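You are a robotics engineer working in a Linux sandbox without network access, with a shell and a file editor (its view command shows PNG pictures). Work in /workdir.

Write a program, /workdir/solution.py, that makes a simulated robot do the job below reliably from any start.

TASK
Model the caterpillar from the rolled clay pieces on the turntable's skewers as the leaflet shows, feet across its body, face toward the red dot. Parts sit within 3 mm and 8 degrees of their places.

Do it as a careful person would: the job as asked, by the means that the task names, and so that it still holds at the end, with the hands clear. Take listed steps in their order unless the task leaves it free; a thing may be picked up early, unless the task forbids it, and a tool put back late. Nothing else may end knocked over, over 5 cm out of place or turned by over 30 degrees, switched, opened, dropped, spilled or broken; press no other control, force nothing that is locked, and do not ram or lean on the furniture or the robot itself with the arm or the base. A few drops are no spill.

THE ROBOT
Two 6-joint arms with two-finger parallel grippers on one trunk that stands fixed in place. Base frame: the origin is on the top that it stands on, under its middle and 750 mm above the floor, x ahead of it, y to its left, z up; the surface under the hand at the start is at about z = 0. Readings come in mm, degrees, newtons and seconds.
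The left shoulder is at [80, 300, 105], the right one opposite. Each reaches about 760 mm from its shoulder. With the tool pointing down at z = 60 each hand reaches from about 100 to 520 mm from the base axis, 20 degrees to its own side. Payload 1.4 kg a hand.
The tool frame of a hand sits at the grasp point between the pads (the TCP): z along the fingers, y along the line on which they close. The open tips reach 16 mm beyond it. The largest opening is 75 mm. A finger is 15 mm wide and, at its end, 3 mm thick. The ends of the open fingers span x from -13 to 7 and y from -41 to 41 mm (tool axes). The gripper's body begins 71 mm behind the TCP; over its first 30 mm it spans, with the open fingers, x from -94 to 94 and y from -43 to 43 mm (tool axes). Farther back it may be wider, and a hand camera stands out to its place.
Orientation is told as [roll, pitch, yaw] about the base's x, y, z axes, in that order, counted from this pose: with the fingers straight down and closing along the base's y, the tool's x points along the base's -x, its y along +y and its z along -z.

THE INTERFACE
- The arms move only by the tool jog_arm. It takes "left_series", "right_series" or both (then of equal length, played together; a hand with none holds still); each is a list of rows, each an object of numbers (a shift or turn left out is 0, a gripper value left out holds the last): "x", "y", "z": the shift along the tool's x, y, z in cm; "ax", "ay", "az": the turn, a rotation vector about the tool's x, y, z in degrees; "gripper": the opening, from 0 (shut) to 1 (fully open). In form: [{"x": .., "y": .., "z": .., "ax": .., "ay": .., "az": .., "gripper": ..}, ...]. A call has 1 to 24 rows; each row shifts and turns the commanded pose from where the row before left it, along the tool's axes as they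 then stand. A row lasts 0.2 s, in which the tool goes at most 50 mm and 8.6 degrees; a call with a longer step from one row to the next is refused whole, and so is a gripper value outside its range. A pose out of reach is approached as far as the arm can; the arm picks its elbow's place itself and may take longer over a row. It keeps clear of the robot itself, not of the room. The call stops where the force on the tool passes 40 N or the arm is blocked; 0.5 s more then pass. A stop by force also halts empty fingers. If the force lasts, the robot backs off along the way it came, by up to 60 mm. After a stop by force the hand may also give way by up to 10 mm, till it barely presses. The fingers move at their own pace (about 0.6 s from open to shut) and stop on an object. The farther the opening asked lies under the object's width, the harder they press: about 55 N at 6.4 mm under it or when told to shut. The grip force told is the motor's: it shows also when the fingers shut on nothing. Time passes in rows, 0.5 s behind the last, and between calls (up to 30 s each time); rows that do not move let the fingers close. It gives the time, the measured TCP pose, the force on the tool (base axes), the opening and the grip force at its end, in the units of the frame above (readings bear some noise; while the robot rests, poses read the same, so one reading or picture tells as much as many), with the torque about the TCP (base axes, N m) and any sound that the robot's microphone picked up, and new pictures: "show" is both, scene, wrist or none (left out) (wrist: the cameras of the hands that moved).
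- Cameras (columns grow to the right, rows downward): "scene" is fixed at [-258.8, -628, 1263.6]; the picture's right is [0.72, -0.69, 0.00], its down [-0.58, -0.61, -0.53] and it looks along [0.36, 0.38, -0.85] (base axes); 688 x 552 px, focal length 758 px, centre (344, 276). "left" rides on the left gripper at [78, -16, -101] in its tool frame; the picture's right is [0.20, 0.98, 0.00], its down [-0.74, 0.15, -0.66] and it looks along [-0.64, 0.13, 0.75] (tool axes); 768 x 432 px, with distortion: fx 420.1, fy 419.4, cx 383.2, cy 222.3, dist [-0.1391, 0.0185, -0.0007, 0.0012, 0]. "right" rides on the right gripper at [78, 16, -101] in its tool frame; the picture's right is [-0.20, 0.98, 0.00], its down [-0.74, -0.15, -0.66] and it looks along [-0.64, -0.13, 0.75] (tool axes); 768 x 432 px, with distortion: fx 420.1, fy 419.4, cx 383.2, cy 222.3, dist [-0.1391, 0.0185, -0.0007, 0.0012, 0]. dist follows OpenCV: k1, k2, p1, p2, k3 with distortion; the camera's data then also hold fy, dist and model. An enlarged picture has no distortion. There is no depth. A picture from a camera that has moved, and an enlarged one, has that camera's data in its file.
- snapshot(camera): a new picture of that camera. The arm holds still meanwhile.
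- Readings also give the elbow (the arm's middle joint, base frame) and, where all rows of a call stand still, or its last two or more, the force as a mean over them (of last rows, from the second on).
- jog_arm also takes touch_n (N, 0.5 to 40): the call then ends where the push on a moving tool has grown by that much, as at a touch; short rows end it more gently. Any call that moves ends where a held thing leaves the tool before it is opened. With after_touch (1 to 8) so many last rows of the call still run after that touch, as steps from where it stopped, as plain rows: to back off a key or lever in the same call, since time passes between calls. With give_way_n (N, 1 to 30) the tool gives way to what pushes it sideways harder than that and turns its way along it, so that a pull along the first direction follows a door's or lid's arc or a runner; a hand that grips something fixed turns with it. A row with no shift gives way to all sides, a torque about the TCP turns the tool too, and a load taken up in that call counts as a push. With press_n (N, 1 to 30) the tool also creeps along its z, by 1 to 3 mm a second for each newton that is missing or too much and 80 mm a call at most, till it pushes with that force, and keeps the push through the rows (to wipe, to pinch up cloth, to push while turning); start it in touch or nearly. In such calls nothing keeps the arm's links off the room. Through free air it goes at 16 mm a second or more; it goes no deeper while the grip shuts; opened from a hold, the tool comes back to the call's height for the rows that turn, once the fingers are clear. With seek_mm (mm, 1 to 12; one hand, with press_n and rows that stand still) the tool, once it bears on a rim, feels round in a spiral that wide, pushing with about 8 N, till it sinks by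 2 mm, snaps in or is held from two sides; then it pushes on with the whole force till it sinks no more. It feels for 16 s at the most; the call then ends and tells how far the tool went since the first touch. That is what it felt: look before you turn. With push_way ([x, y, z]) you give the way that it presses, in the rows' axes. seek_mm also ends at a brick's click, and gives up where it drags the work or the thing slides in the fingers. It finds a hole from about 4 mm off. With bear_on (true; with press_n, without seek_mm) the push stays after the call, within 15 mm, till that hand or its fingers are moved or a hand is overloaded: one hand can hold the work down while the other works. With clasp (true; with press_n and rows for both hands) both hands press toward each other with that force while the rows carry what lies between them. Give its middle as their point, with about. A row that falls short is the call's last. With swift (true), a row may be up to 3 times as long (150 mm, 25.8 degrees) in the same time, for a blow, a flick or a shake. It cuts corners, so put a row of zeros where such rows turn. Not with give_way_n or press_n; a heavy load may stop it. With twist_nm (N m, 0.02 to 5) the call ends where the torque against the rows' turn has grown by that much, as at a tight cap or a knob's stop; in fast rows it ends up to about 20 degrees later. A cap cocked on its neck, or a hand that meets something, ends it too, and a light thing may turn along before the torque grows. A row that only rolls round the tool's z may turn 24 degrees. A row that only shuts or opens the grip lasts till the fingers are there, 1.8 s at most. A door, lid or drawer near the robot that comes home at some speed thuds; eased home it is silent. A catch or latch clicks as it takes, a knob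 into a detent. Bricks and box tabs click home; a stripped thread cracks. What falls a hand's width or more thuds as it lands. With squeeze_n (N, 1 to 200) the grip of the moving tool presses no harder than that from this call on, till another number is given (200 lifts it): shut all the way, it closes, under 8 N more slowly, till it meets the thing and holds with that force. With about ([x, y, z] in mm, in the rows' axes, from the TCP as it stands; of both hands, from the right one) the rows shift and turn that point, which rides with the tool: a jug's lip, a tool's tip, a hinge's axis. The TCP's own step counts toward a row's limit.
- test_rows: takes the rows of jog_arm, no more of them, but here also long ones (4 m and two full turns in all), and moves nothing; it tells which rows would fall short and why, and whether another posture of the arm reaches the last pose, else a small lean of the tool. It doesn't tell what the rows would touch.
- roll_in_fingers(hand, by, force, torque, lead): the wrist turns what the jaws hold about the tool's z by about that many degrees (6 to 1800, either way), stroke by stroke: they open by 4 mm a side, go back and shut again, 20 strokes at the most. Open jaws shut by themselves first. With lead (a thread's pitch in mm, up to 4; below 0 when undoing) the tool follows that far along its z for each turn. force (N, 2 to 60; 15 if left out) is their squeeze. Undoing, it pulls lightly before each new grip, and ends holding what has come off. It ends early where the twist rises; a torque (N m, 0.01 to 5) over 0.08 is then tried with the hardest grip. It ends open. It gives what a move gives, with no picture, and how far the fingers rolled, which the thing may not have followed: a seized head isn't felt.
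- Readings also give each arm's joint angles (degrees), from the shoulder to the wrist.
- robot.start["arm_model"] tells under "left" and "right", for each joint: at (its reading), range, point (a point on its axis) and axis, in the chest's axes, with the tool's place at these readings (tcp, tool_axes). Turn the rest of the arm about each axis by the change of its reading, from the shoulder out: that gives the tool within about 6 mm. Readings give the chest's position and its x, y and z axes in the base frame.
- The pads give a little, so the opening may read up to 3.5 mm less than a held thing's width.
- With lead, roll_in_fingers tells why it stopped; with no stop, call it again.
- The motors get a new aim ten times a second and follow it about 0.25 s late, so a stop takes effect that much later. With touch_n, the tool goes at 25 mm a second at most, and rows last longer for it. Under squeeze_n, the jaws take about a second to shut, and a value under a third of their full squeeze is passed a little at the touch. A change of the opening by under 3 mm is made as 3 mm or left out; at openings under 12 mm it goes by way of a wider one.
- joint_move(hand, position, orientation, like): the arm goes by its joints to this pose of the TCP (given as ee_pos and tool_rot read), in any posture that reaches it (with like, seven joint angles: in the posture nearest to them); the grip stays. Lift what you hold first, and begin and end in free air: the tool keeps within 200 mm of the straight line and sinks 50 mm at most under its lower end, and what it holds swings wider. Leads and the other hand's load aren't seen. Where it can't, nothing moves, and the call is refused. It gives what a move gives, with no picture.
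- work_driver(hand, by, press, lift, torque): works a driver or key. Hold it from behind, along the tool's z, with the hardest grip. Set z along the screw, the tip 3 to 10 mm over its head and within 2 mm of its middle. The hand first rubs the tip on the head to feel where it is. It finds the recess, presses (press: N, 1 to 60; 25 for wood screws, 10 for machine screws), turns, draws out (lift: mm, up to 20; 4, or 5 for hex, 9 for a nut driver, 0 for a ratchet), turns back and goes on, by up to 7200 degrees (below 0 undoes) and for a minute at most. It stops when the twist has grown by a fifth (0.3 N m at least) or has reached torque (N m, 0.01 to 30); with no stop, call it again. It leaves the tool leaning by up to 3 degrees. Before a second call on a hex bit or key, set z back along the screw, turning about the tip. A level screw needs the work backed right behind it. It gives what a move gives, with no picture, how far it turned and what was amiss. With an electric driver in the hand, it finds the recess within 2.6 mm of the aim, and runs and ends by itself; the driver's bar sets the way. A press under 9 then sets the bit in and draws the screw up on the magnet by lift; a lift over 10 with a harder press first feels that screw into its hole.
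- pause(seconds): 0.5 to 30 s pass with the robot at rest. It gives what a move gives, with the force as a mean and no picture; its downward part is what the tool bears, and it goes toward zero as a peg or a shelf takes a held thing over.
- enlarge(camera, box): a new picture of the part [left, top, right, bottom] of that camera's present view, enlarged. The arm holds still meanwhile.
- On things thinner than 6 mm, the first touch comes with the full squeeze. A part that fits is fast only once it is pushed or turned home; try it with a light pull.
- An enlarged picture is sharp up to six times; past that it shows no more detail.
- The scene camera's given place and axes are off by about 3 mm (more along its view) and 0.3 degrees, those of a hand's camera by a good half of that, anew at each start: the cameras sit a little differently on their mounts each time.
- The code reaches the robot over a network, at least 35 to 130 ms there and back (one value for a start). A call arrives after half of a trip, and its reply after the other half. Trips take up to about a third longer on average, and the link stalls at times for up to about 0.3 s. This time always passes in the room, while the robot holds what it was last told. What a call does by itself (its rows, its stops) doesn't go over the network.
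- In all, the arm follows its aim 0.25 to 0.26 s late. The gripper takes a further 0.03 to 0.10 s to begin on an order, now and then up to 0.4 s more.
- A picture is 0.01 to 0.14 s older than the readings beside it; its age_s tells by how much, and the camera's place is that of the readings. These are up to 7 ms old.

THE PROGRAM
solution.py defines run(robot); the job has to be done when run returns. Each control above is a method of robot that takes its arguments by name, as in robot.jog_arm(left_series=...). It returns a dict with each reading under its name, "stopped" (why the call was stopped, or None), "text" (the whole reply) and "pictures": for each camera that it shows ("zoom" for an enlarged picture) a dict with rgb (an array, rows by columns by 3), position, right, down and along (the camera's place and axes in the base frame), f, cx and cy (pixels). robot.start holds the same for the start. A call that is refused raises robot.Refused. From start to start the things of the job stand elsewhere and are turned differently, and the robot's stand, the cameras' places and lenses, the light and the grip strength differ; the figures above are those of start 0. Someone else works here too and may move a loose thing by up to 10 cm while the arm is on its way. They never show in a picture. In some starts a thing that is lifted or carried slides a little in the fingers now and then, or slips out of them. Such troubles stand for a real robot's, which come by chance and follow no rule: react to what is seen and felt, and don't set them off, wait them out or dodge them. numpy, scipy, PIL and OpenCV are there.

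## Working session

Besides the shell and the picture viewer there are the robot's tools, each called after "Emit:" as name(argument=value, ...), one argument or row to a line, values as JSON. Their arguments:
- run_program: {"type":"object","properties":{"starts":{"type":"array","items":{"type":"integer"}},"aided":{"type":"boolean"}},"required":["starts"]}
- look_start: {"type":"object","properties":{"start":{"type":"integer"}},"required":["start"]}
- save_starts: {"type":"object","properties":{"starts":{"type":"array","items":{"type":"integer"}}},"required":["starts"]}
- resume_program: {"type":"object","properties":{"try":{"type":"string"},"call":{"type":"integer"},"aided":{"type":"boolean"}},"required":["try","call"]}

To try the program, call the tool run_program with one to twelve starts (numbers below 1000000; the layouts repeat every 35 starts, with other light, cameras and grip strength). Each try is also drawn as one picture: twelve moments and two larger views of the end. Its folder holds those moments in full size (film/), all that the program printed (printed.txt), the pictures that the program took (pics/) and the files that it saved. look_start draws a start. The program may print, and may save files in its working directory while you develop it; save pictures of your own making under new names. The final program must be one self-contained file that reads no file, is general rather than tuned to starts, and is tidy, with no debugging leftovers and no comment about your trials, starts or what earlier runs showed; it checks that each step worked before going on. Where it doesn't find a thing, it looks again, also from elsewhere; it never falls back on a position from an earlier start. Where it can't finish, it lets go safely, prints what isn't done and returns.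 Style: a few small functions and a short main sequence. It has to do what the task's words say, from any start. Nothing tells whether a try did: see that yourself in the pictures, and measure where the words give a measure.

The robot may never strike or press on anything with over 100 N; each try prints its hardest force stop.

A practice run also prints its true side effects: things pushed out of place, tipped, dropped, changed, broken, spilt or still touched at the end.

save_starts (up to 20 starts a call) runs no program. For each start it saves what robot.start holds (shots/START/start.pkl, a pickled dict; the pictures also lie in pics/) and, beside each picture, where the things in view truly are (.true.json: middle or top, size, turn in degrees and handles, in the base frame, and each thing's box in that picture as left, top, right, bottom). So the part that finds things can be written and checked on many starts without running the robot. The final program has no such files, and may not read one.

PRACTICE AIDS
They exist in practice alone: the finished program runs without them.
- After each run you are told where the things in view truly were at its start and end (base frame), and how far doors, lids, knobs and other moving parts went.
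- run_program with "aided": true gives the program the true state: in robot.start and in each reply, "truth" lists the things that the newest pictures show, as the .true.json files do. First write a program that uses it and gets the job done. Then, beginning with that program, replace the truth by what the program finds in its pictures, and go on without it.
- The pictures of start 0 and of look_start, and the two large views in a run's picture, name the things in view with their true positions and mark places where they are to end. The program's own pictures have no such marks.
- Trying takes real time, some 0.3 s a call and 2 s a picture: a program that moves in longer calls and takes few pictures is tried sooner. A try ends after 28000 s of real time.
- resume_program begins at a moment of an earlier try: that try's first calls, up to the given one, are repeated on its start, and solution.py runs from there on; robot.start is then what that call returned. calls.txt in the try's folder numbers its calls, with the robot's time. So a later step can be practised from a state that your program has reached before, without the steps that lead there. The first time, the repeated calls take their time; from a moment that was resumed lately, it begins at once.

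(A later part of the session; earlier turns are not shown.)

```bash
cd /workdir; ls; wc -l src/*.py; cat mk.sh; cat src/a_geo.py src/b_vision.py src/c_models.py
```

```text
dev
mk.sh
pics
runs
shots
solution.py
src
start0
viz
  123 src/a_geo.py
  167 src/b_vision.py
  154 src/c_models.py
  178 src/d_arm.py
  152 src/e_room.py
   84 src/f_find.py
  187 src/g_survey.py
  187 src/h_plan.py
  371 src/i_task.py
   99 src/y_dev.py
 1702 total
#!/bin/sh
cd /workdir
if [ "$1" = final ]; then cat src/[a-w]_*.py > solution.py; else cat src/[a-w]_*.py src/y_dev.py > solution.py; fi
python3 -c "import ast;ast.parse(open('solution.py').read())"; wc -l solution.py
"""Model the clay caterpillar on the turntable's skewers.

The hand cameras do all the seeing: models of the things are fitted to the edges in their pictures. Views of the
turntable first teach each arm how its readings are off. Then each part in the leaflet's order is found, taken (and
regripped if it lies the wrong way), threaded on and inspected. The steps are at the end of this file.
"""
from contextlib import suppress
from copy import copy

import cv2
import numpy as np
from scipy.spatial import ConvexHull
from scipy.spatial.transform import Rotation

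# ---------------------------------------------------------------- geometry
# Lengths are mm and angles degrees; a pose is a 4 x 4 matrix, or a stack of them.

X, Y, Z = np.eye(3)
DICE = np.random.default_rng(0)


def norm(v):
    return np.linalg.norm(v, axis=-1)


def unit(v):
    return v / (norm(v)[..., None] + 1e-12)


def pose(place=(0, 0, 0), axes=np.eye(3)):
    T = np.zeros(np.broadcast_shapes(np.shape(place)[:-1], np.shape(axes)[:-2]) + (4, 4))
    T[..., :3, :3], T[..., :3, 3], T[..., 3, 3] = axes, place, 1
    return T


def twist(v):
    """The pose for a shift and a rotation vector, six numbers."""
    v = np.asarray(v, float)
    axes = Rotation.from_rotvec(np.radians(v[..., 3:]).reshape(-1, 3)).as_matrix()
    return pose(v[..., :3], axes.reshape(v.shape[:-1] + (3, 3)))


def untwist(T):
    turns = Rotation.from_matrix(T[..., :3, :3].reshape(-1, 3, 3)).as_rotvec(degrees=True)
    return np.concatenate([T[..., :3, 3], turns.reshape(T.shape[:-2] + (3,))], -1)


def turn(axis, by):
    return twist(np.multiply.outer(by, np.r_[0, 0, 0, axis]))


def inv(T):
    axes = T[..., :3, :3].swapaxes(-1, -2)
    return pose(-(axes @ T[..., :3, 3:])[..., 0], axes)


def apply(T, points):
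    points = np.asarray(points, float)
    moved = np.atleast_2d(points) @ T[..., :3, :3].swapaxes(-1, -2) + T[..., None, :3, 3]
    return moved[..., 0, :] if points.ndim == 1 else moved


def grid(*ranges):
    return np.stack(np.meshgrid(*ranges, indexing='ij'), -1).reshape(-1, len(ranges))


def angle(a, b):
    return np.degrees(np.arccos(np.clip((unit(a) * unit(b)).sum(-1), -1, 1)))


def gap(A, B):
    """Distance and angle between two poses."""
    v = untwist(inv(A) @ B)
    return norm(v[..., :3]), norm(v[..., 3:])


# ---------------------------------------------------------------- kinematics

DOWN = turn(Y, 180)
TOOL = DOWN @ pose([44, 0, 166.4])
BASES = {'left': pose([60, 300, 105]), 'right': pose([60, -300, 105])}
LINKS = [((0, 0, 0), Z, 0), ((20, 0, 0), Y, 0), ((0, 0, 264), Y, 90),
         ((245, 0, 60), Y, 90), ((0, 0, -74), X, 0), ((0, 0, 0), Z, 0)]
LOWEST = np.array([-148, -88, 2, -88, -88, -118])
HIGHEST = np.array([148, 118, 175, 88, 88, 118])


def link_poses(base, q):
    poses = []
    for i, (offset, axis, zero) in enumerate(LINKS):
        base = base @ pose(offset) @ turn(axis, q[..., i] - zero)
        poses.append(base)
    return poses


def forward(base, q):
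    return link_poses(base, q)[-1] @ TOOL


def backward(base, T):
    """The joint angles for tool poses; out of reach, the elbow lies beyond its limit."""
    wrist = inv(base) @ T @ inv(TOOL)
    x, y, z = np.moveaxis(wrist[..., :3, 3], -1, 0)
    yaw = np.degrees(np.arctan2(y, x))
    wrist = turn(Z, -yaw) @ wrist
    side = -np.degrees(np.arcsin(np.clip(wrist[..., 1, 2], -1, 1)))
    pitch = np.arctan2(wrist[..., 0, 2], wrist[..., 2, 2])
    out, up = np.hypot(x, y) - 20 + 74 * np.sin(pitch), z + 74 * np.cos(pitch)
    bend = np.arccos(np.clip((out ** 2 + up ** 2 - 264 ** 2 - 252.24 ** 2) / (2 * 264 * 252.24), -1, 1))
    shoulder = np.degrees(np.arctan2(out, up) - np.arctan2(252.24 * np.sin(bend), 264 + 252.24 * np.cos(bend)))
    elbow = np.where(bend > 0.2, np.degrees(bend) + 13.76, -90)
    wrist = turn(X, -side) @ turn(Y, -np.degrees(pitch)) @ wrist
    roll = np.degrees(np.arctan2(wrist[..., 1, 0], wrist[..., 0, 0]))
    return np.stack([yaw, shoulder, elbow, np.degrees(pitch) + 180 - shoulder - elbow, side, roll], -1)


def gravity_torques(q):
    links = link_poses(pose(), q)
    masses = [(1, 1.3, (0, 0, 132)), (2, 1.0, (122, 0, 30)), (4, 0.45, (0, 0, 0)), (5, 1.0, (0, 0, -50))]
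    return np.stack([
        sum((np.cross(apply(links[k], at) - links[j][..., :3, 3], -9.81e-3 * kg * Z)
             * (links[j][..., :3, :3] @ LINKS[j][1])).sum(-1) for k, kg, at in masses if k >= j)
        for j in range(6)], -1)


# ---------------------------------------------------------------- fitting models to pictures

def lathe(profile, at=(0, 0, 0), count=48):
    """The points of (radius, height) rings round the z axis."""
    a = np.arange(count) * 2 * np.pi / count
    return np.vstack([np.c_[r * np.cos(a), r * np.sin(a), np.full(count, z)] for r, z in profile]) + at


def oval(radius, half_height, floor=-np.inf):
    return [(radius * np.cos(a), max(floor, half_height * np.sin(a)))
            for a in np.linspace(-np.pi / 2, np.pi / 2, 33)]


BEARINGS = np.vstack([lathe([(np.cos(a), np.sin(a)) for a in np.radians([-60, -30, 0, 30, 60])], count=16), Z, -Z])


class Shape:
    """A convex solid, or a flat mark that shows only from the side it is facing."""

    def __init__(self, points, spacing=1.4, facing=None):
        self.points, self.spacing, self.facing = np.asarray(points, float), spacing, facing
        self.faces = BEARINGS
        if facing is None and len(points) <= 64:
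            self.faces = unit(np.unique(ConvexHull(points).equations[:, :3].round(4), axis=0))
        self.extent = (self.points @ self.faces.T).max(0)

    def hides(self, eye, points, margin=0):
        along = (points - eye) @ self.faces.T + 1e-9
        t = (self.extent + margin - self.faces @ eye) / along
        return np.where(along < 0, t, 0).max(1) < np.where(along > 0, t, 1).min(1).clip(max=1)

    def distance(self, points):
        """A lower bound of the distance from the solid."""
        away = norm(points - points.clip(self.points.min(0), self.points.max(0)))
        near = away < 70
        beyond = (points[near] @ self.faces.T - self.extent).max(-1)
        away[near] = np.where(beyond > 0, np.maximum(away[near], beyond), beyond)
        return away


def sample(image, pixels, how=cv2.INTER_LINEAR):
    count = pixels.size // 2
    rows = np.resize(np.float32(pixels), (count // 512 + 1, 512, 2))
    values = cv2.remap(image, rows, None, how, borderMode=cv2.BORDER_REPLICATE)
    return values.reshape(-1, *image.shape[2:])[:count].reshape(pixels.shape[:-1] + image.shape[2:])


class Picture:
    def __init__(self, shot, place, blockers=(), cast=0):
        self.rgb, self.pose, self.blockers = shot['rgb'], place, list(blockers)
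        self.f, self.centre = shot['f'], np.array([shot['cx'], shot['cy']])
        blurred = cv2.GaussianBlur(np.float32(self.rgb) / 255, (0, 0), 0.8 if self.f < 600 else 1.2)
        self.lab = cv2.cvtColor(blurred, cv2.COLOR_RGB2Lab)
        self.grain = 0.15 + np.median(norm(self.lab[2::4, ::4] - self.lab[:-2:4, ::4]))
        ratios = -np.diff(np.log(cv2.GaussianBlur(np.float32(self.rgb), (0, 0), 1.5) + 3))
        self.tints = np.float32(np.dstack([ratios, self.lab[..., 0] / 200]) - cast)  # log R/G, log G/B, lightness

    def behind(self, shapes, T):
        """The same picture, with what these solids cover taken as hidden."""
        other = copy(self)
        other.blockers = self.blockers + [(shapes, T)]
        return other

    def pixels(self, points):
        seen = apply(inv(self.pose), points)
        return seen[..., :2] / np.maximum(seen[..., 2:], 1) * self.f + self.centre

    def rays(self, pixels):
        flat = (pixels - self.centre) / self.f
        return unit(np.concatenate([flat, np.ones_like(flat[..., :1])], -1)) @ self.pose[:3, :3].T

    def shows(self, points):
        pixels = self.pixels(points)
        shown = ((pixels > 3) & (pixels < np.array(self.rgb.shape[1::-1]) - 4)).all(-1)
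        for shapes, T in self.blockers:
            for shape in shapes:
                shown &= ~shape.hides(apply(inv(T), self.pose[:3, 3]), apply(inv(T), points), 1)
        return shown

    def scale(self, point):
        return self.f / norm(point - self.pose[:3, 3])

    def contrast(self, pixels, normals, reach):
        """The change of colour along short lines through the pixels."""
        steps = np.arange(-reach - 1, reach + 1.1, 0.5)
        colours = sample(self.lab, pixels[:, None] + normals[:, None] * steps[:, None], cv2.INTER_CUBIC)
        return steps[2:-2], norm(colours[:, 4:] - colours[:, :-4])


def outline(picture, shapes, T):
    """Visible points on the model's contours, their outward normals in the picture and their shapes' numbers."""
    eye, rows = apply(inv(T), picture.pose[:3, 3]), [np.zeros((0, 6))]
    for i, shape in enumerate(shapes):
        if shape.facing is not None and unit(eye - shape.points.mean(0)) @ shape.facing < 0.3:
            continue
        pixels = picture.pixels(apply(T, shape.points))
        hull = cv2.convexHull(np.float32(pixels), returnPoints=False)[:, 0]
        hull = np.r_[hull, hull[0]]
        sides = np.diff(pixels[hull], axis=0)
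        way = np.r_[0, np.cumsum(norm(sides) + 1e-9)]
        at = np.arange(0.01, way[-1], shape.spacing * min(picture.scale(apply(T, shape.points[0])), 50))
        points = np.transpose([np.interp(at, way, c) for c in shape.points[hull].T])
        normals = unit(sides)[np.searchsorted(way, at) - 1][:, ::-1] * [1, -1]
        shown = picture.shows(apply(T, points))
        for other in shapes:
            if other is not shape and other.facing is None:
                shown &= ~other.hides(eye, points, 0 if shape.facing is None else -3.5)
        rows.append(np.c_[points, normals, np.full(len(at), i)][shown])
    rows = np.vstack(rows)
    return rows[:, :3], rows[:, 3:5], rows[:, 5].astype(int)


def nearest_edges(picture, pixels, normals, reach):
    steps, change = picture.contrast(pixels, normals, reach)
    before, middle, after = change[:, :-2], change[:, 1:-1], change[:, 2:]
    peaks = middle * ((middle >= before) & (middle > after))
    best = np.arange(len(pixels)), np.argmax(peaks / (peaks + 12) * np.exp(-(steps[1:-1] / reach) ** 2), 1)
    fine = 0.25 * (before - after)[best] / np.minimum((before + after - 2 * middle)[best], -1e-6)
    sharpness = (peaks[best] - np.percentile(change, 30, 1)).clip(min=0) / picture.grain
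    return pixels + normals * (steps[1:-1][best[1]] + fine.clip(-0.5, 0.5))[:, None], sharpness


def slide(picture, shapes, T, reach):
    """Shift the model across the view, by up to so many pixels, to where it best meets edges."""
    points, normals, _ = outline(picture, shapes, T)
    if len(points) < 10:
        return T
    steps, change = picture.contrast(picture.pixels(apply(T, points)), normals, reach * 1.5)
    shifts = grid(*[np.arange(-reach, reach + 1)] * 2)
    index = np.rint((shifts @ normals.T - steps[0]) * 2).astype(int).clip(0, len(steps) - 1)
    best = shifts[np.argmax((change / (change + 10))[np.arange(len(points)), index].sum(1))]
    depth = apply(inv(picture.pose) @ T, points.mean(0))[2]
    return pose(picture.pose[:3, :2] @ best * depth / picture.f) @ T


class Fit:
    """The pose at which a model's contours lie on the edges of some pictures, near a first guess."""

    def __init__(self, pictures, shapes, guess, spread, reaches=(12, 8, 5, 3, 3), start=None):
        self.pose, prior = guess if start is None else start, np.diag(1 / np.repeat(spread, 6 // len(spread)) ** 2.0)
        self.certainty, self.hits, self.numbers = prior, np.zeros(0, bool), np.zeros(0, int)
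        for reach in reaches:
            contours = [(picture, *outline(picture, shapes, self.pose)) for picture in pictures]
            matches = [(picture, points, normals, numbers,
                        *nearest_edges(picture, picture.pixels(apply(self.pose, points)), normals, reach))
                       for picture, points, normals, numbers in contours if len(points)]
            for scale in reach / np.arange(3, 7) if matches else ():
                slopes, misses, strength, self.numbers = map(np.concatenate, zip(*[self.misses(*m) for m in matches]))
                weights = strength / (strength + 4) / (1 + (misses / scale) ** 2) ** 2 / (2 * scale) ** 2
                self.certainty = slopes.T @ (slopes * weights[:, None]) + prior
                pull = slopes.T @ (weights * misses) - prior @ untwist(inv(guess) @ self.pose)
                self.pose = self.pose @ twist(np.linalg.solve(self.certainty, pull))
                self.hits = (abs(misses) < reach / 3) & (strength > 1.5)
        self.marks = sum(self.hits[self.numbers == i].sum() > max(9, 0.65 * np.sum(self.numbers == i))
                         for i, shape in enumerate(shapes) if shape.facing is not None)
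        self.score = self.hits.sum() - 0.45 * len(self.hits)
        self.quality = self.hits.sum() / max(len(self.hits), 25)

    def misses(self, picture, points, normals, numbers, edges, strength):
        relative = inv(picture.pose) @ self.pose
        seen = apply(relative, points)
        flat = seen[:, :2] / seen[:, 2:]
        slopes = np.c_[normals, -(normals * flat).sum(1)] * picture.f / seen[:, 2:] @ relative[:3, :3]
        return (np.c_[slopes, np.radians(np.cross(points, slopes))],
                ((edges - flat * picture.f - picture.centre) * normals).sum(1), strength, numbers)


# ---------------------------------------------------------------- the things
# Shapes serve for seeing them; beads, rows of (x, y, z, radius), for keeping clear of them.

def chain(start, end, radius, count):
    return np.c_[np.linspace(start, end, count), np.full(count, radius)]


def carry(T, beads):
    moved = apply(T, beads[:, :3])
    return np.concatenate([moved, np.broadcast_to(beads[:, 3:], moved.shape[:-1] + (1,))], -1)


def ring(radius, at, facing, spacing=1):
    return Shape(lathe([(radius, 0)], at), spacing, facing)


FINGER = np.array([(16, -5, 3), (-12, -29, 7), (-33, -46, 14), (-62, -94, 22)])  # z, back edge's x, thickness
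HAND_BEADS = np.vstack([chain((-44, 0, -100), (-44, 0, -200), 34, 4), chain((-10, 0, -122), (60, 0, -114), 16, 4),
                        chain((88, -17, -110), (88, 17, -110), 20, 2), chain((-85, -25, -100), (-85, 25, -100), 16, 3)])


def hand_shapes(width):
    sections = [grid([back, 7], [width / 2, width / 2 + thick], [z]) for z, back, thick in FINGER]
    fingers = [Shape(np.vstack(pair) * [1, side, 1]) for pair in zip(sections, sections[1:]) for side in (1, -1)]
    return fingers + [Shape(grid([-94, 9], np.array([-1, 1]) * max(56, width / 2 + 25), [-62, -95]))]


def hand_corners(width):
    z = np.array([16, 11, 5, -3, -12, -33, -62, -95])
    backs, thicks = (np.interp(-z, -FINGER[:, 0], FINGER[:, i]) for i in (1, 2))
    return np.vstack([grid([back, (back + 7) / 2, 7], np.outer([1, -1], [width / 2, width / 2 + thick]).ravel(), [h],
                           [(16 - h) / 20]) for h, back, thick in zip(z, backs, thicks)])


BOARD_TOP, TURNTABLE_TOP = 10, 46
WOOD = np.array([0.24, 0.39, 0.29])
DOT = np.array([0, -91.9, 0.2])
SKEWERS = np.array([(-57.7, -3.7, 92), (-7.7, 6.3, 66.9), (37.1, 2.2, 60.6), (75, -7.9, 54.6)])
TURNTABLE = [Shape(lathe([(111.2, -0.4)], count=360), 4, Z), ring(7.9, DOT, Z, 2.2),
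             *[Shape(lathe([(2.35, 0), (2.35, h - 3), (1, h)], (x, y, 0), 24), 1.6) for x, y, h in SKEWERS]]
TURNTABLE_SOLID = Shape(lathe([(115, 0), (115, -36)], count=16))
SKEWER_BEADS = np.vstack([chain((x, y, 2), (x, y, h - 2), 2.6, int(h / 5)) for x, y, h in SKEWERS])
HOLDERS = [(29, -275, 0), (29, -335, 0)]
HOLDER_BEADS = np.vstack([np.c_[lathe([(6.5, 19.5)], at, 8), np.full(8, 5.5)] for at in HOLDERS])
BOARD = [Shape(grid([-160, 160], [-400, 400], [BOARD_TOP]), 10, Z),
         *[ring(radius, np.add(at, 24 * Z), Z, 2) for at in HOLDERS for radius in (3, 11)]]
BOARD_SOLID = Shape(grid([-160, 160], [-400, 400], [0, BOARD_TOP]))
LEAFLET = [Shape([(0, -210, 0), (0, 210, 0), (145, 210, 265), (145, -210, 265)], 8, unit(np.array([-265, 0, 145])))]
LEAFLET_SOLID = Shape(np.vstack([grid([0, 193], [-210, 210], [0]), grid([138, 150], [-210, 210], [265])]))
WALL_SOLID = Shape(grid([205, 400], [-1500, 1500], [0, 1500]))
MAST_SOLIDS = [Shape(lathe([(49, 0), (49, 40), (44, 75)], count=16)),
               Shape(np.vstack([lathe([(26, 60)], count=12), lathe([(26, 600)], (-180, 0, 0), 12)]))]


class Kind:
    """A sort of part. Its origin is where the fingers pinch it, and its z axis runs up the hole."""

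    def __init__(self, name, tint, foot, shapes, beads, tip_room, period=15):
        self.name, self.tint, self.foot, self.shapes, self.period = name, np.array(tint), foot, shapes, period
        self.beads = np.array(beads, float)
        self.radius = (norm(self.beads[:, :3]) + self.beads[:, 3]).max()
        self.girth, self.tip_room = min(self.radius, 2.5 * self.beads[0, 3]), tip_room
        self.solids = [shape for shape in shapes if shape.facing is None]
        self.skin = np.vstack([shape.points[::3] for shape in self.solids])
        marks = [(shape.points.mean(0), shape) for shape in shapes if shape.facing is not None]
        self.circles = np.array([[*bead, 0, 0, 0] for bead in self.beads]
                                + [[*at, norm(shape.points - at).max(), *shape.facing] for at, shape in marks])

    def height(self, poses):
        """How far the part reaches below its origin."""
        return -(poses[..., 2, :3] @ self.skin.T).min(-1)

    def difference(self, A, B):
        """The angle between two attitudes, but for spins that make no odds."""
        spin = angle(A[..., :3, 1], B[..., :3, 1]) + self.period / 2
        return np.maximum(angle(A[..., :3, 2], B[..., :3, 2]), abs(spin % self.period - self.period / 2))


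def funnel(height):
    way = np.sign(height)
    return [ring(5.05, (0, 0, height), way * Z), ring(3, (0, 0, height - 2 * way), way * Z)]


def top_hole(radius, x=0):
    rim = lathe([(3, 0)], (x, 0, 0))
    rim[:, 2] = np.sqrt(radius ** 2 - norm(rim) ** 2)
    return Shape(rim, 0.8, unit(rim.mean(0)))


def eyeball(azimuth):
    T = turn(Z, azimuth) @ turn(X, 70.5)
    return Shape(apply(T, lathe(oval(4.45, 2.6, 0), (0, 0, 25.1), 24)), 1, unit(T[:3, 2] + Z / 7))


def ball(name, tint, radius, foot, marks, tip_room=8, period=15):
    shapes = [Shape(lathe(oval(radius, radius, -foot)), radius / 10), *funnel(-foot), *marks]
    return Kind(name, tint, foot, shapes, [(0, 0, 0, radius)], tip_room, period)


GREY = ball('grey ball', (0.09, 0.13, 0.37), 25, 23.1, [top_hole(25)])
RED = ball('red ball', (0.57, 0.3, 0.28), 23, 21.1, [top_hole(23)])
CREAM = ball('cream ball', (0.05, 0.15, 0.45), 20, 17.2, [top_hole(20)])
BROWN = ball('brown ball', (0.34, 0.24, 0.22), 17, 14.4, [top_hole(17)])
BOBBLE = ball('bobble', (0.23, 0.87, 0.38), 10.5, 7.8, [], 3.5)
HEAD = ball('head', (-0.13, 0.51, 0.36), 26, 24, [top_hole(26, 12.5), top_hole(26, -12.5), eyeball(25), eyeball(-25)], 8, 360)
COLLAR = Kind('collar', (-0.49, -0.17, 0.31), 5.5,
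              [Shape(lathe([(14.5 + r, z) for r, z in oval(5.5, 5.5)]), 2), *funnel(5.5), *funnel(-5.5)],
              np.c_[lathe([(14.5, 0)], count=12), np.full(12, 5.5)], 2.5)
FEET = Kind('feet', (0.02, -0.02, 0.2), 6.5,
            [Shape(lathe([(9.4, 6.5), (9.8, 6.1), (9.8, -6.1), (9.4, -6.5)])), ring(9.6, (0, 0, 6.5), Z, 3),
             ring(3, (0, 0, 6.5), Z), ring(9.6, (0, 0, -6.5), -Z, 3), *funnel(-6.5),
             *[Shape(lathe(oval(9.45, 7.45, -5.45), (0, y, -1.05))) for y in (17.45, -17.45)],
             *[ring(6.45, (0, y, -6.5), -Z, 2) for y in (17.45, -17.45)]],
            [(0, 17.5, -1, 9), (0, 0, 0, 9.8), (0, -17.5, -1, 9)], 3.5, 180)
FEELER = Kind('feeler', (0.75, 0.19, 0.27), 37.9,
              [Shape(lathe(oval(8.4, 8.4))), Shape(lathe([(2.45, -7), (2.45, -34.9), (1, -37.9)]), 0.8)],
              np.vstack([[(0, 0, 0, 8.4)], chain((0, 0, -13), (0, 0, -35.3), 2.45, 6)]), 4.5)
KINDS = [FEET, GREY, RED, CREAM, BROWN, BOBBLE, COLLAR, HEAD, FEELER]


class Part:
    """A part, its pose (in the room if loose, in the tool if held) and how sure that is, up to 1."""

    def __init__(self, kind, place, score=1):
        self.kind, self.pose, self.score = kind, place, score

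    def examined(self):
        return self.score == 1

    def beads(self):
        return carry(self.pose, self.kind.beads if self.examined() else np.array([[0, 0, 0, self.kind.girth]]))


class Seat(Part):
    """Where a part belongs on the turntable, and by how much it is then threaded on."""

    def __init__(self, kind, place, depth):
        super().__init__(kind, pose(place))
        self.depth = depth


def skewered(kind, skewer, bottom):
    x, y, tip = SKEWERS[skewer]
    return Seat(kind, (x, y, bottom + kind.foot), tip - bottom)


HEAD_SEAT = skewered(HEAD, 0, 71.8)
SEATS = [*[skewered(FEET, i, 0) for i in range(4)],
         *[skewered(kind, i, 13) for i, kind in enumerate([GREY, RED, CREAM, BROWN])],
         skewered(BOBBLE, 1, 56.7), skewered(BOBBLE, 2, 49.8), skewered(BOBBLE, 3, 43.9),
         skewered(COLLAR, 0, 60.8), HEAD_SEAT,
         *[Seat(FEELER, apply(HEAD_SEAT.pose, (x, 0, 46.8)), 14.5) for x in (-12.5, 12.5)]]
```

```bash
cd /workdir; cat src/d_arm.py src/e_room.py
```

```text
# ---------------------------------------------------------------- the arms

class Trouble(Exception):
    """A step did not work out; looking again and another attempt may help."""


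class OutOfReach(Trouble):
    """No posture was found for a step."""


class Crowded(Trouble):
    """There is no room for the fingers round a part."""


class Stopped(Trouble):
    """A move ended early."""


# How far the readings may be off: the arm's base, its joints' zeros, their sag per N m, the camera's mount.
DOUBTS = np.r_[30, 30, 1.5, 0.5, 0.7, 5, 0.6, 0.6, 2, 2, 2, 0.02, 0.1, 0.3, 0.6, 5, 1.7, 1.7, 1.7, 0.17, 0.17, 0.17]
PLAY = np.array([0.6, 0.6, 0.4, 0.1, 0.1, 0.15])
CLEAR_RAY = unit(np.array([0, -0.27, 1]))  # the part of a hand camera's view that lies clear of the fingers


def camera_pose(shot):
    return pose(shot['position'], np.transpose([shot['right'], shot['down'], shot['along']]))


def rows_through(poses):
    return [dict(zip(('x', 'y', 'z', 'ax', 'ay', 'az'), (row / [10, 10, 10, 1, 1, 1]).tolist()))
            for row in untwist(inv(poses[:-1]) @ poses[1:])]


class Arm:
    """One arm, moved in true poses: it learns from the turntable's looks how its readings are off."""

    def __init__(self, robot, side):
        self.robot, self.side, self.reply = robot, side, robot.start
        self.lens = robot.start['pictures'][side]
        self.given_mount = inv(self.reading()) @ camera_pose(self.lens)
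        self.load = None
        self.forget()

    def forget(self):
        self.errors, self.doubt, self.cast = np.zeros(len(DOUBTS)), np.diag(DOUBTS ** 2), 0

    def reading(self):
        axes = Rotation.from_euler('xyz', self.reply[self.side + '_tool_rot'], degrees=True).as_matrix()
        return pose(self.reply[self.side + '_ee_pos'], axes) @ DOWN

    def width(self):
        return self.reply[self.side + '_gripper_width']

    def force(self):
        return np.array(self.reply[self.side + '_wrist_force'])

    def holds(self):
        return self.width() > 8

    def base(self):
        return BASES[self.side] @ twist(self.errors[..., :6])

    def mount(self):
        return self.given_mount @ twist(self.errors[..., 16:])

    def joint_errors(self, q):
        return np.insert(self.errors[..., 6:11] + self.errors[..., 11:16] * gravity_torques(q)[1:], 0, 0, -1)

    def joints(self):
        q = backward(BASES[self.side], self.reading())
        return q + self.joint_errors(q)

    def tool(self):
        return forward(self.base(), self.joints())

    def eye(self):
        return self.tool() @ self.mount()

    def limits(self, margin=0):
        zeros = np.r_[0, self.errors[6:11]]
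        return LOWEST + zeros + margin, HIGHEST + zeros - margin

    def room(self, q):
        lowest, highest = self.limits()
        return np.minimum(q - lowest, highest - q).min(-1)

    def learn(self, fit, truth):
        """A Kalman step from a thing that was seen at fit.pose and stands at truth; False if that cannot be."""
        seen, start, count = inv(self.eye()) @ fit.pose, self.errors, len(DOUBTS)
        noise = np.linalg.inv(fit.certainty) + np.diag(PLAY ** 2)
        for _ in range(3):
            errors = self.errors
            self.errors = errors + np.vstack([np.zeros(count), np.eye(count) * 1e-3])
            misses = untwist(inv(truth) @ self.eye() @ seen)
            slopes = (misses[1:] - misses[0]).T / 1e-3
            miss = misses[0] + slopes @ (start - errors)
            spread = slopes @ self.doubt @ slopes.T + noise
            gain = self.doubt @ slopes.T @ np.linalg.inv(spread)
            self.errors = start - gain @ miss
        if miss @ np.linalg.solve(spread, miss) > 8 ** 2:
            self.errors = start
            return False
        self.doubt = self.doubt - gain @ slopes @ self.doubt
        return True

    def jog(self, rows, **options):
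        try:
            self.reply = self.robot.jog_arm(**{self.side + '_series': rows}, **options)
        except self.robot.Refused as refusal:
            raise Trouble(f'the {self.side} arm refused: {refusal}') from refusal
        if self.reply['stopped']:
            raise Stopped(f"the {self.side} arm stopped: {self.reply['stopped']}")

    def as_read(self, path):
        """The readings along true joint angles that begin at the present ones."""
        poses = forward(BASES[self.side], np.array([q - self.joint_errors(q - self.joint_errors(q)) for q in path]))
        poses[0] = self.reading()
        return poses

    def reaches(self, tools):
        """Whether the robot's own body leaves the way through these tool poses free."""
        first, *rest = backward(self.base(), np.array(tools))
        rows = rows_through(self.as_read([*np.linspace(self.joints(), first, 14), *rest]))
        with suppress(self.robot.Refused):
            return 'short' not in self.robot.test_rows(**{self.side + '_series': rows})['text']

    def follow(self, path, step, **options):
        poses = self.as_read(path)
        steps = untwist(inv(poses[:-1]) @ poses[1:])
        time = np.r_[0, np.cumsum(np.maximum(norm(steps[:, :3]) / step, norm(steps[:, 3:]) / 7) + 1e-9)]
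        index, share = np.divmod(np.interp(np.linspace(0, time[-1], int(time[-1]) + 2), time, range(len(poses))), 1)
        index = index.astype(int)
        poses = poses[index] @ twist(np.vstack([steps, np.zeros(6)])[index] * share[:, None])
        for first in range(0, len(poses) - 1, 24):
            leg = poses[first:first + 25]
            self.jog(rows_through(leg), **options)
            if gap(self.reading(), leg[-1])[0] > 25:
                raise OutOfReach(f'the {self.side} arm falls short')

    def straight(self, goal, within=np.inf, step=15, **options):
        """Go in a straight line, then take up what the soft joints leave of the way; if held up, stop pushing."""
        way = untwist(inv(self.tool()) @ goal)
        path = backward(self.base(), self.tool() @ twist(np.linspace(0, way, 2 + int(norm(way[:3]) / 10))))
        if self.room(path[-1]) < -2:
            raise OutOfReach(f'the {self.side} arm cannot reach there')
        free, lead = self.force(), np.zeros(3)
        self.follow(path, step, **options)
        for _ in range(5):
            miss = apply(inv(self.tool()), goal[:3, 3])
            lead += miss
            if norm(miss) < within:
                return
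            if min(norm(self.force()), norm(self.force() - free)) > 4.5 or norm(lead) > 20:
                return self.jog(rows_through(pose([lead / 2, 0 * lead])))
            self.jog(rows_through(pose([0 * miss, miss])), **options)

    def shift(self, by):
        self.jog(rows_through(pose(np.linspace(0, by @ self.tool()[:3, :3], 7))))

    def grip(self, width, squeeze=5):
        self.jog([{'gripper': float(np.clip(width / 75, 0, 1))}], squeeze_n=squeeze)

    def look(self, point=None, radius=40):
        """A picture of the whole view, or one enlarged to show so many mm round a point."""
        size = np.array(self.lens['rgb'].shape[1::-1])
        middle = half = size / 2
        if point is not None:
            seen = apply(inv(self.eye()), point)
            flat = seen[:2] / seen[2]
            middle = flat * np.polyval([*self.lens['dist'][1::-1], 1], flat @ flat) * self.lens['f']
            half = half * np.clip(radius * self.lens['f'] / seen[2] / half[1], 1 / 6, 1)
            middle = np.clip(middle + [self.lens['cx'], self.lens['cy']], half, size - half)
        box = np.r_[middle - half, middle + half].round().astype(int).tolist()
        shot = self.robot.enlarge(camera=self.side, box=box)['pictures']['zoom']
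        picture = Picture(shot, self.eye(), [(hand_shapes(self.width()), self.tool())], self.cast)
        return picture.behind(self.load.kind.solids, self.tool() @ self.load.pose) if self.load and point is None else picture


# ---------------------------------------------------------------- what stands where, and moving among it

TURNS = np.arange(0, 360, 15)
SLANTS = np.array([-45, -30, -16, -8, 0, 8, 16, 30, 45])
PITCHES = np.arange(-180, 180, 10)
ATTITUDES = turn(Z, TURNS)[:, None, None] @ turn(X, SLANTS)[:, None] @ turn(Y, PITCHES) @ DOWN


def arm_beads(links):
    return np.concatenate([carry(links[2], chain((40, 0, 50), (245, 0, 60), 42, 5)),
                           carry(links[3], chain((0, 0, -74), (85, 0, -74), 36, 3))], -2)


def shoulder_beads(links):
    return np.concatenate([carry(links[0], chain((0, 0, -80), (10, 0, 0), 56, 3)),
                           carry(links[1], chain((0, 0, 60), (0, 0, 240), 40, 5))], -2)


def bead_gaps(a, b):
    return np.min([(norm(bead[:, None, :3] - b[..., :3]) - b[..., 3]).min(1) - bead[:, 3] for bead in a.swapaxes(0, 1)], 0)


def overlook(arm, yaw=70):
    """A high posture that looks down on the table; at this yaw it is out of the other arm's way."""
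    side = 1 if arm.side == 'left' else -1
    return np.clip([yaw * side, 0, 65, 84, -30 * side, 110 * side], *arm.limits(4))


class Room:
    def __init__(self, robot):
        self.arms = [Arm(robot, side) for side in BASES]
        self.turntable = self.board = self.leaflet = self.busy = None
        self.loose, self.unseen = [], []  # parts that lie about, and places that no picture has shown well
        self.built = {}  # the seats that are filled, and how their parts stand on the turntable
        self.doubted, self.fixes = [], []  # the seats to be inspected, and those whose parts were found askew
        self.true = {}  # whether a seat's part sat true when it was last seen

    def solids(self):
        mast = pose(np.mean([arm.base()[:3, 3] for arm in self.arms], 0) - [60, 0, 105])
        standing = [(TURNTABLE_SOLID, self.turntable), (BOARD_SOLID, self.board), (LEAFLET_SOLID, self.leaflet),
                    (WALL_SOLID, self.leaflet), *[(solid, mast) for solid in MAST_SOLIDS]]
        return [(solid, T) for solid, T in standing if T is not None]

    def floor(self, points):
        on_board = (abs(apply(inv(self.board), points)[..., :2]) < [160, 400]).all(-1)
        return np.where(norm(points[..., :2] - self.turntable[:2, 3]) < 112, TURNTABLE_TOP, BOARD_TOP * on_board)

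    def model(self):
        """The shapes of the turntable with what is built on it."""
        return TURNTABLE + [Shape(apply(part.pose, shape.points), 2.5) for part in self.built for shape in part.kind.solids]

    def built_parts(self, but=()):
        parts = [Part(seat.kind, self.turntable @ T) for seat, T in self.built.items()]
        return [part for part in parts if all(gap(part.pose, other.pose)[0] > 8 for other in but)]

    def beads(self, arm, but=()):
        other = self.arms[arm is self.arms[0]]
        links = link_poses(other.base(), overlook(other))
        beads = [arm_beads(links), shoulder_beads(links), carry(links[-1] @ TOOL, HAND_BEADS)]
        beads += [carry(T, b) for T, b in [(self.board, HOLDER_BEADS), (self.turntable, SKEWER_BEADS)] if T is not None]
        return np.vstack(beads + [part.beads() for part in self.loose + self.built_parts(but) if part not in but])

    def in_sight(self, eye, points):
        """Which points neither the furniture, the model nor the robot hides."""
        beads = np.vstack([shoulder_beads(link_poses(arm.base(), arm.joints())) for arm in self.arms]
                          + [part.beads() for part in self.built_parts()])
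        rays = unit(points - eye)[:, None]
        along = (rays * (beads[:, :3] - eye)).sum(-1).clip(0, norm(points - eye)[:, None])
        hidden = [solid.hides(apply(inv(T), eye), apply(inv(T), points), -1) for solid, T in self.solids()]
        return ~np.any(hidden, 0) & (norm(eye + rays * along[..., None] - beads[:, :3]) > beads[:, 3]).all(1)

    def sees(self, picture, points):
        return picture.shows(points) & self.in_sight(picture.pose[:3, 3], points)

    def clearances(self, arm, q, width, but=(), load=None):
        """For each posture, the room left toward the large solids and toward the small things."""
        links = link_poses(arm.base(), q)
        tools, beads = links[-1] @ TOOL, self.beads(arm, but)
        hand = carry(tools, HAND_BEADS if load is None else np.vstack([HAND_BEADS, load.beads()]))
        limbs = np.concatenate([hand, arm_beads(links)], 1) + [0, 0, 0, 6]
        points = np.concatenate([limbs, carry(tools, hand_corners(width))], 1)
        large = np.min([points[..., 2]] + [solid.distance(apply(inv(T), points[..., :3])) for solid, T in self.solids()], 0)
        large = np.minimum((large - points[..., 3]).min(1), bead_gaps(hand, shoulder_beads(links)) - 10)
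        seen = apply(inv(tools), beads[:, :3])
        small = (np.min([shape.distance(seen) for shape in hand_shapes(width)], 0) - beads[:, 3]).min(1)
        return large, np.minimum(small, bead_gaps(limbs, beads))

    def costs(self, arm, tools, width, wanted, but=(), load=None):
        """How awkward the tool poses are: infinite out of reach or where anything is touched."""
        q = backward(arm.base(), tools)
        room = arm.room(q)
        costs, fine = np.full(room.shape, np.inf), (room > 2) & (tools[..., 2, 2] < 0.1)
        if fine.any():
            batches = np.array_split(q[fine], fine.sum() // 1000 + 1)
            left = np.hstack([self.clearances(arm, batch, width, but, load) for batch in batches]) / np.reshape(wanted, (-1, 1))
            tight = np.where(left > 0.1, 10 * (1 - left.clip(max=1)) ** 2, np.inf).sum(0)
            costs[fine] = tight + (1 - room[fine].clip(max=12) / 12) ** 2 * 3 + (1 - q[fine, 2].clip(max=50) / 50) * 6
        return costs

    def take_turn(self, arm):
        if self.busy not in (arm, None):
            self.travel(self.busy, overlook(self.busy))
        self.busy = arm

    def way(self, arm, goal):
        """A short way to joint angles that keeps well clear, also of the joints' ends."""
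        start, count = arm.joints(), 120
        shares = DICE.uniform([0.1, 0.6], [0.4, 0.9], (count, 2))[..., None]
        lifts = DICE.uniform([-8, -45, -30, -15, 0, 0], [8, 0, 20, 15, 0, 0], (count, 2, 6))
        vias = start + (goal - start) * shares + lifts * np.linspace(0, 1.2, count)[:, None, None]
        vias = vias.clip(*arm.limits(min(2 + abs(goal - start).max() / 12, 8)))
        paths = np.concatenate([np.linspace(start, vias[:, 0], 10, False), np.linspace(vias[:, 0], vias[:, 1], 24, False),
                                np.linspace(vias[:, 1], goal, 10)]).swapaxes(0, 1)
        for paths in (paths[:1], paths):
            left = np.min(self.clearances(arm, paths.reshape(-1, 6), arm.width(), load=arm.load), 0).reshape(len(paths), -1)
            if left.min() > 45:
                break
        tools = forward(arm.base(), paths)
        lengths = np.add(*gap(tools[:, :-1], tools[:, 1:]))
        best = np.argmin((lengths * (1 + 60 * (1 - left[:, 1:].clip(max=45) / 45) ** 3)).sum(1) + 3000 * (left[:, 1:].min(1) < 3))
        if left[best].min() < min(0, left[best, 0] - 1):
            raise OutOfReach(f'no free way for the {arm.side} arm')
        return paths[best]

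    def travel(self, arm, goal):
        self.take_turn(arm)
        with suppress(OutOfReach):
            return arm.follow(self.way(arm, goal), 25 if arm.load else 35)
        arm.follow(self.way(arm, goal), 20)

    def viewpoints(self, arm, point, distance, direction=Z):
        """Joint angles that show a point from that far, with their costs; best seen from the direction."""
        tools = ATTITUDES[:, :, abs(PITCHES) <= 60].reshape(-1, 4, 4)
        eyes = tools @ arm.mount()
        rays = eyes[:, :3, :3] @ CLEAR_RAY
        tools = pose(point - distance * rays - eyes[:, :3, 3]) @ tools
        q = backward(arm.base(), tools)
        costs = self.costs(arm, tools, arm.width(), 45, load=arm.load) + 30 * ~self.in_sight(point, point - distance * rays)
        return q, costs + (angle(-rays, direction) / 13) ** 2 + abs(q - arm.joints()).max(1) / 60

    def view(self, point, distances, direction=Z):
        """Bring the camera that is best placed for it to one of the distances from a point; gives its arm."""
        options = [(costs.min() + rank + 3 * (arm is not self.busy), arm, q[costs.argmin()])
                   for arm in self.arms for rank, distance in enumerate(distances)
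                   for q, costs in [self.viewpoints(arm, point, distance, direction)]]
        cost, arm, q = min(options, key=lambda option: option[0])
        if np.isinf(cost):
            raise OutOfReach(f'no view of {point.round()}')
        self.travel(arm, q)
        return arm
```

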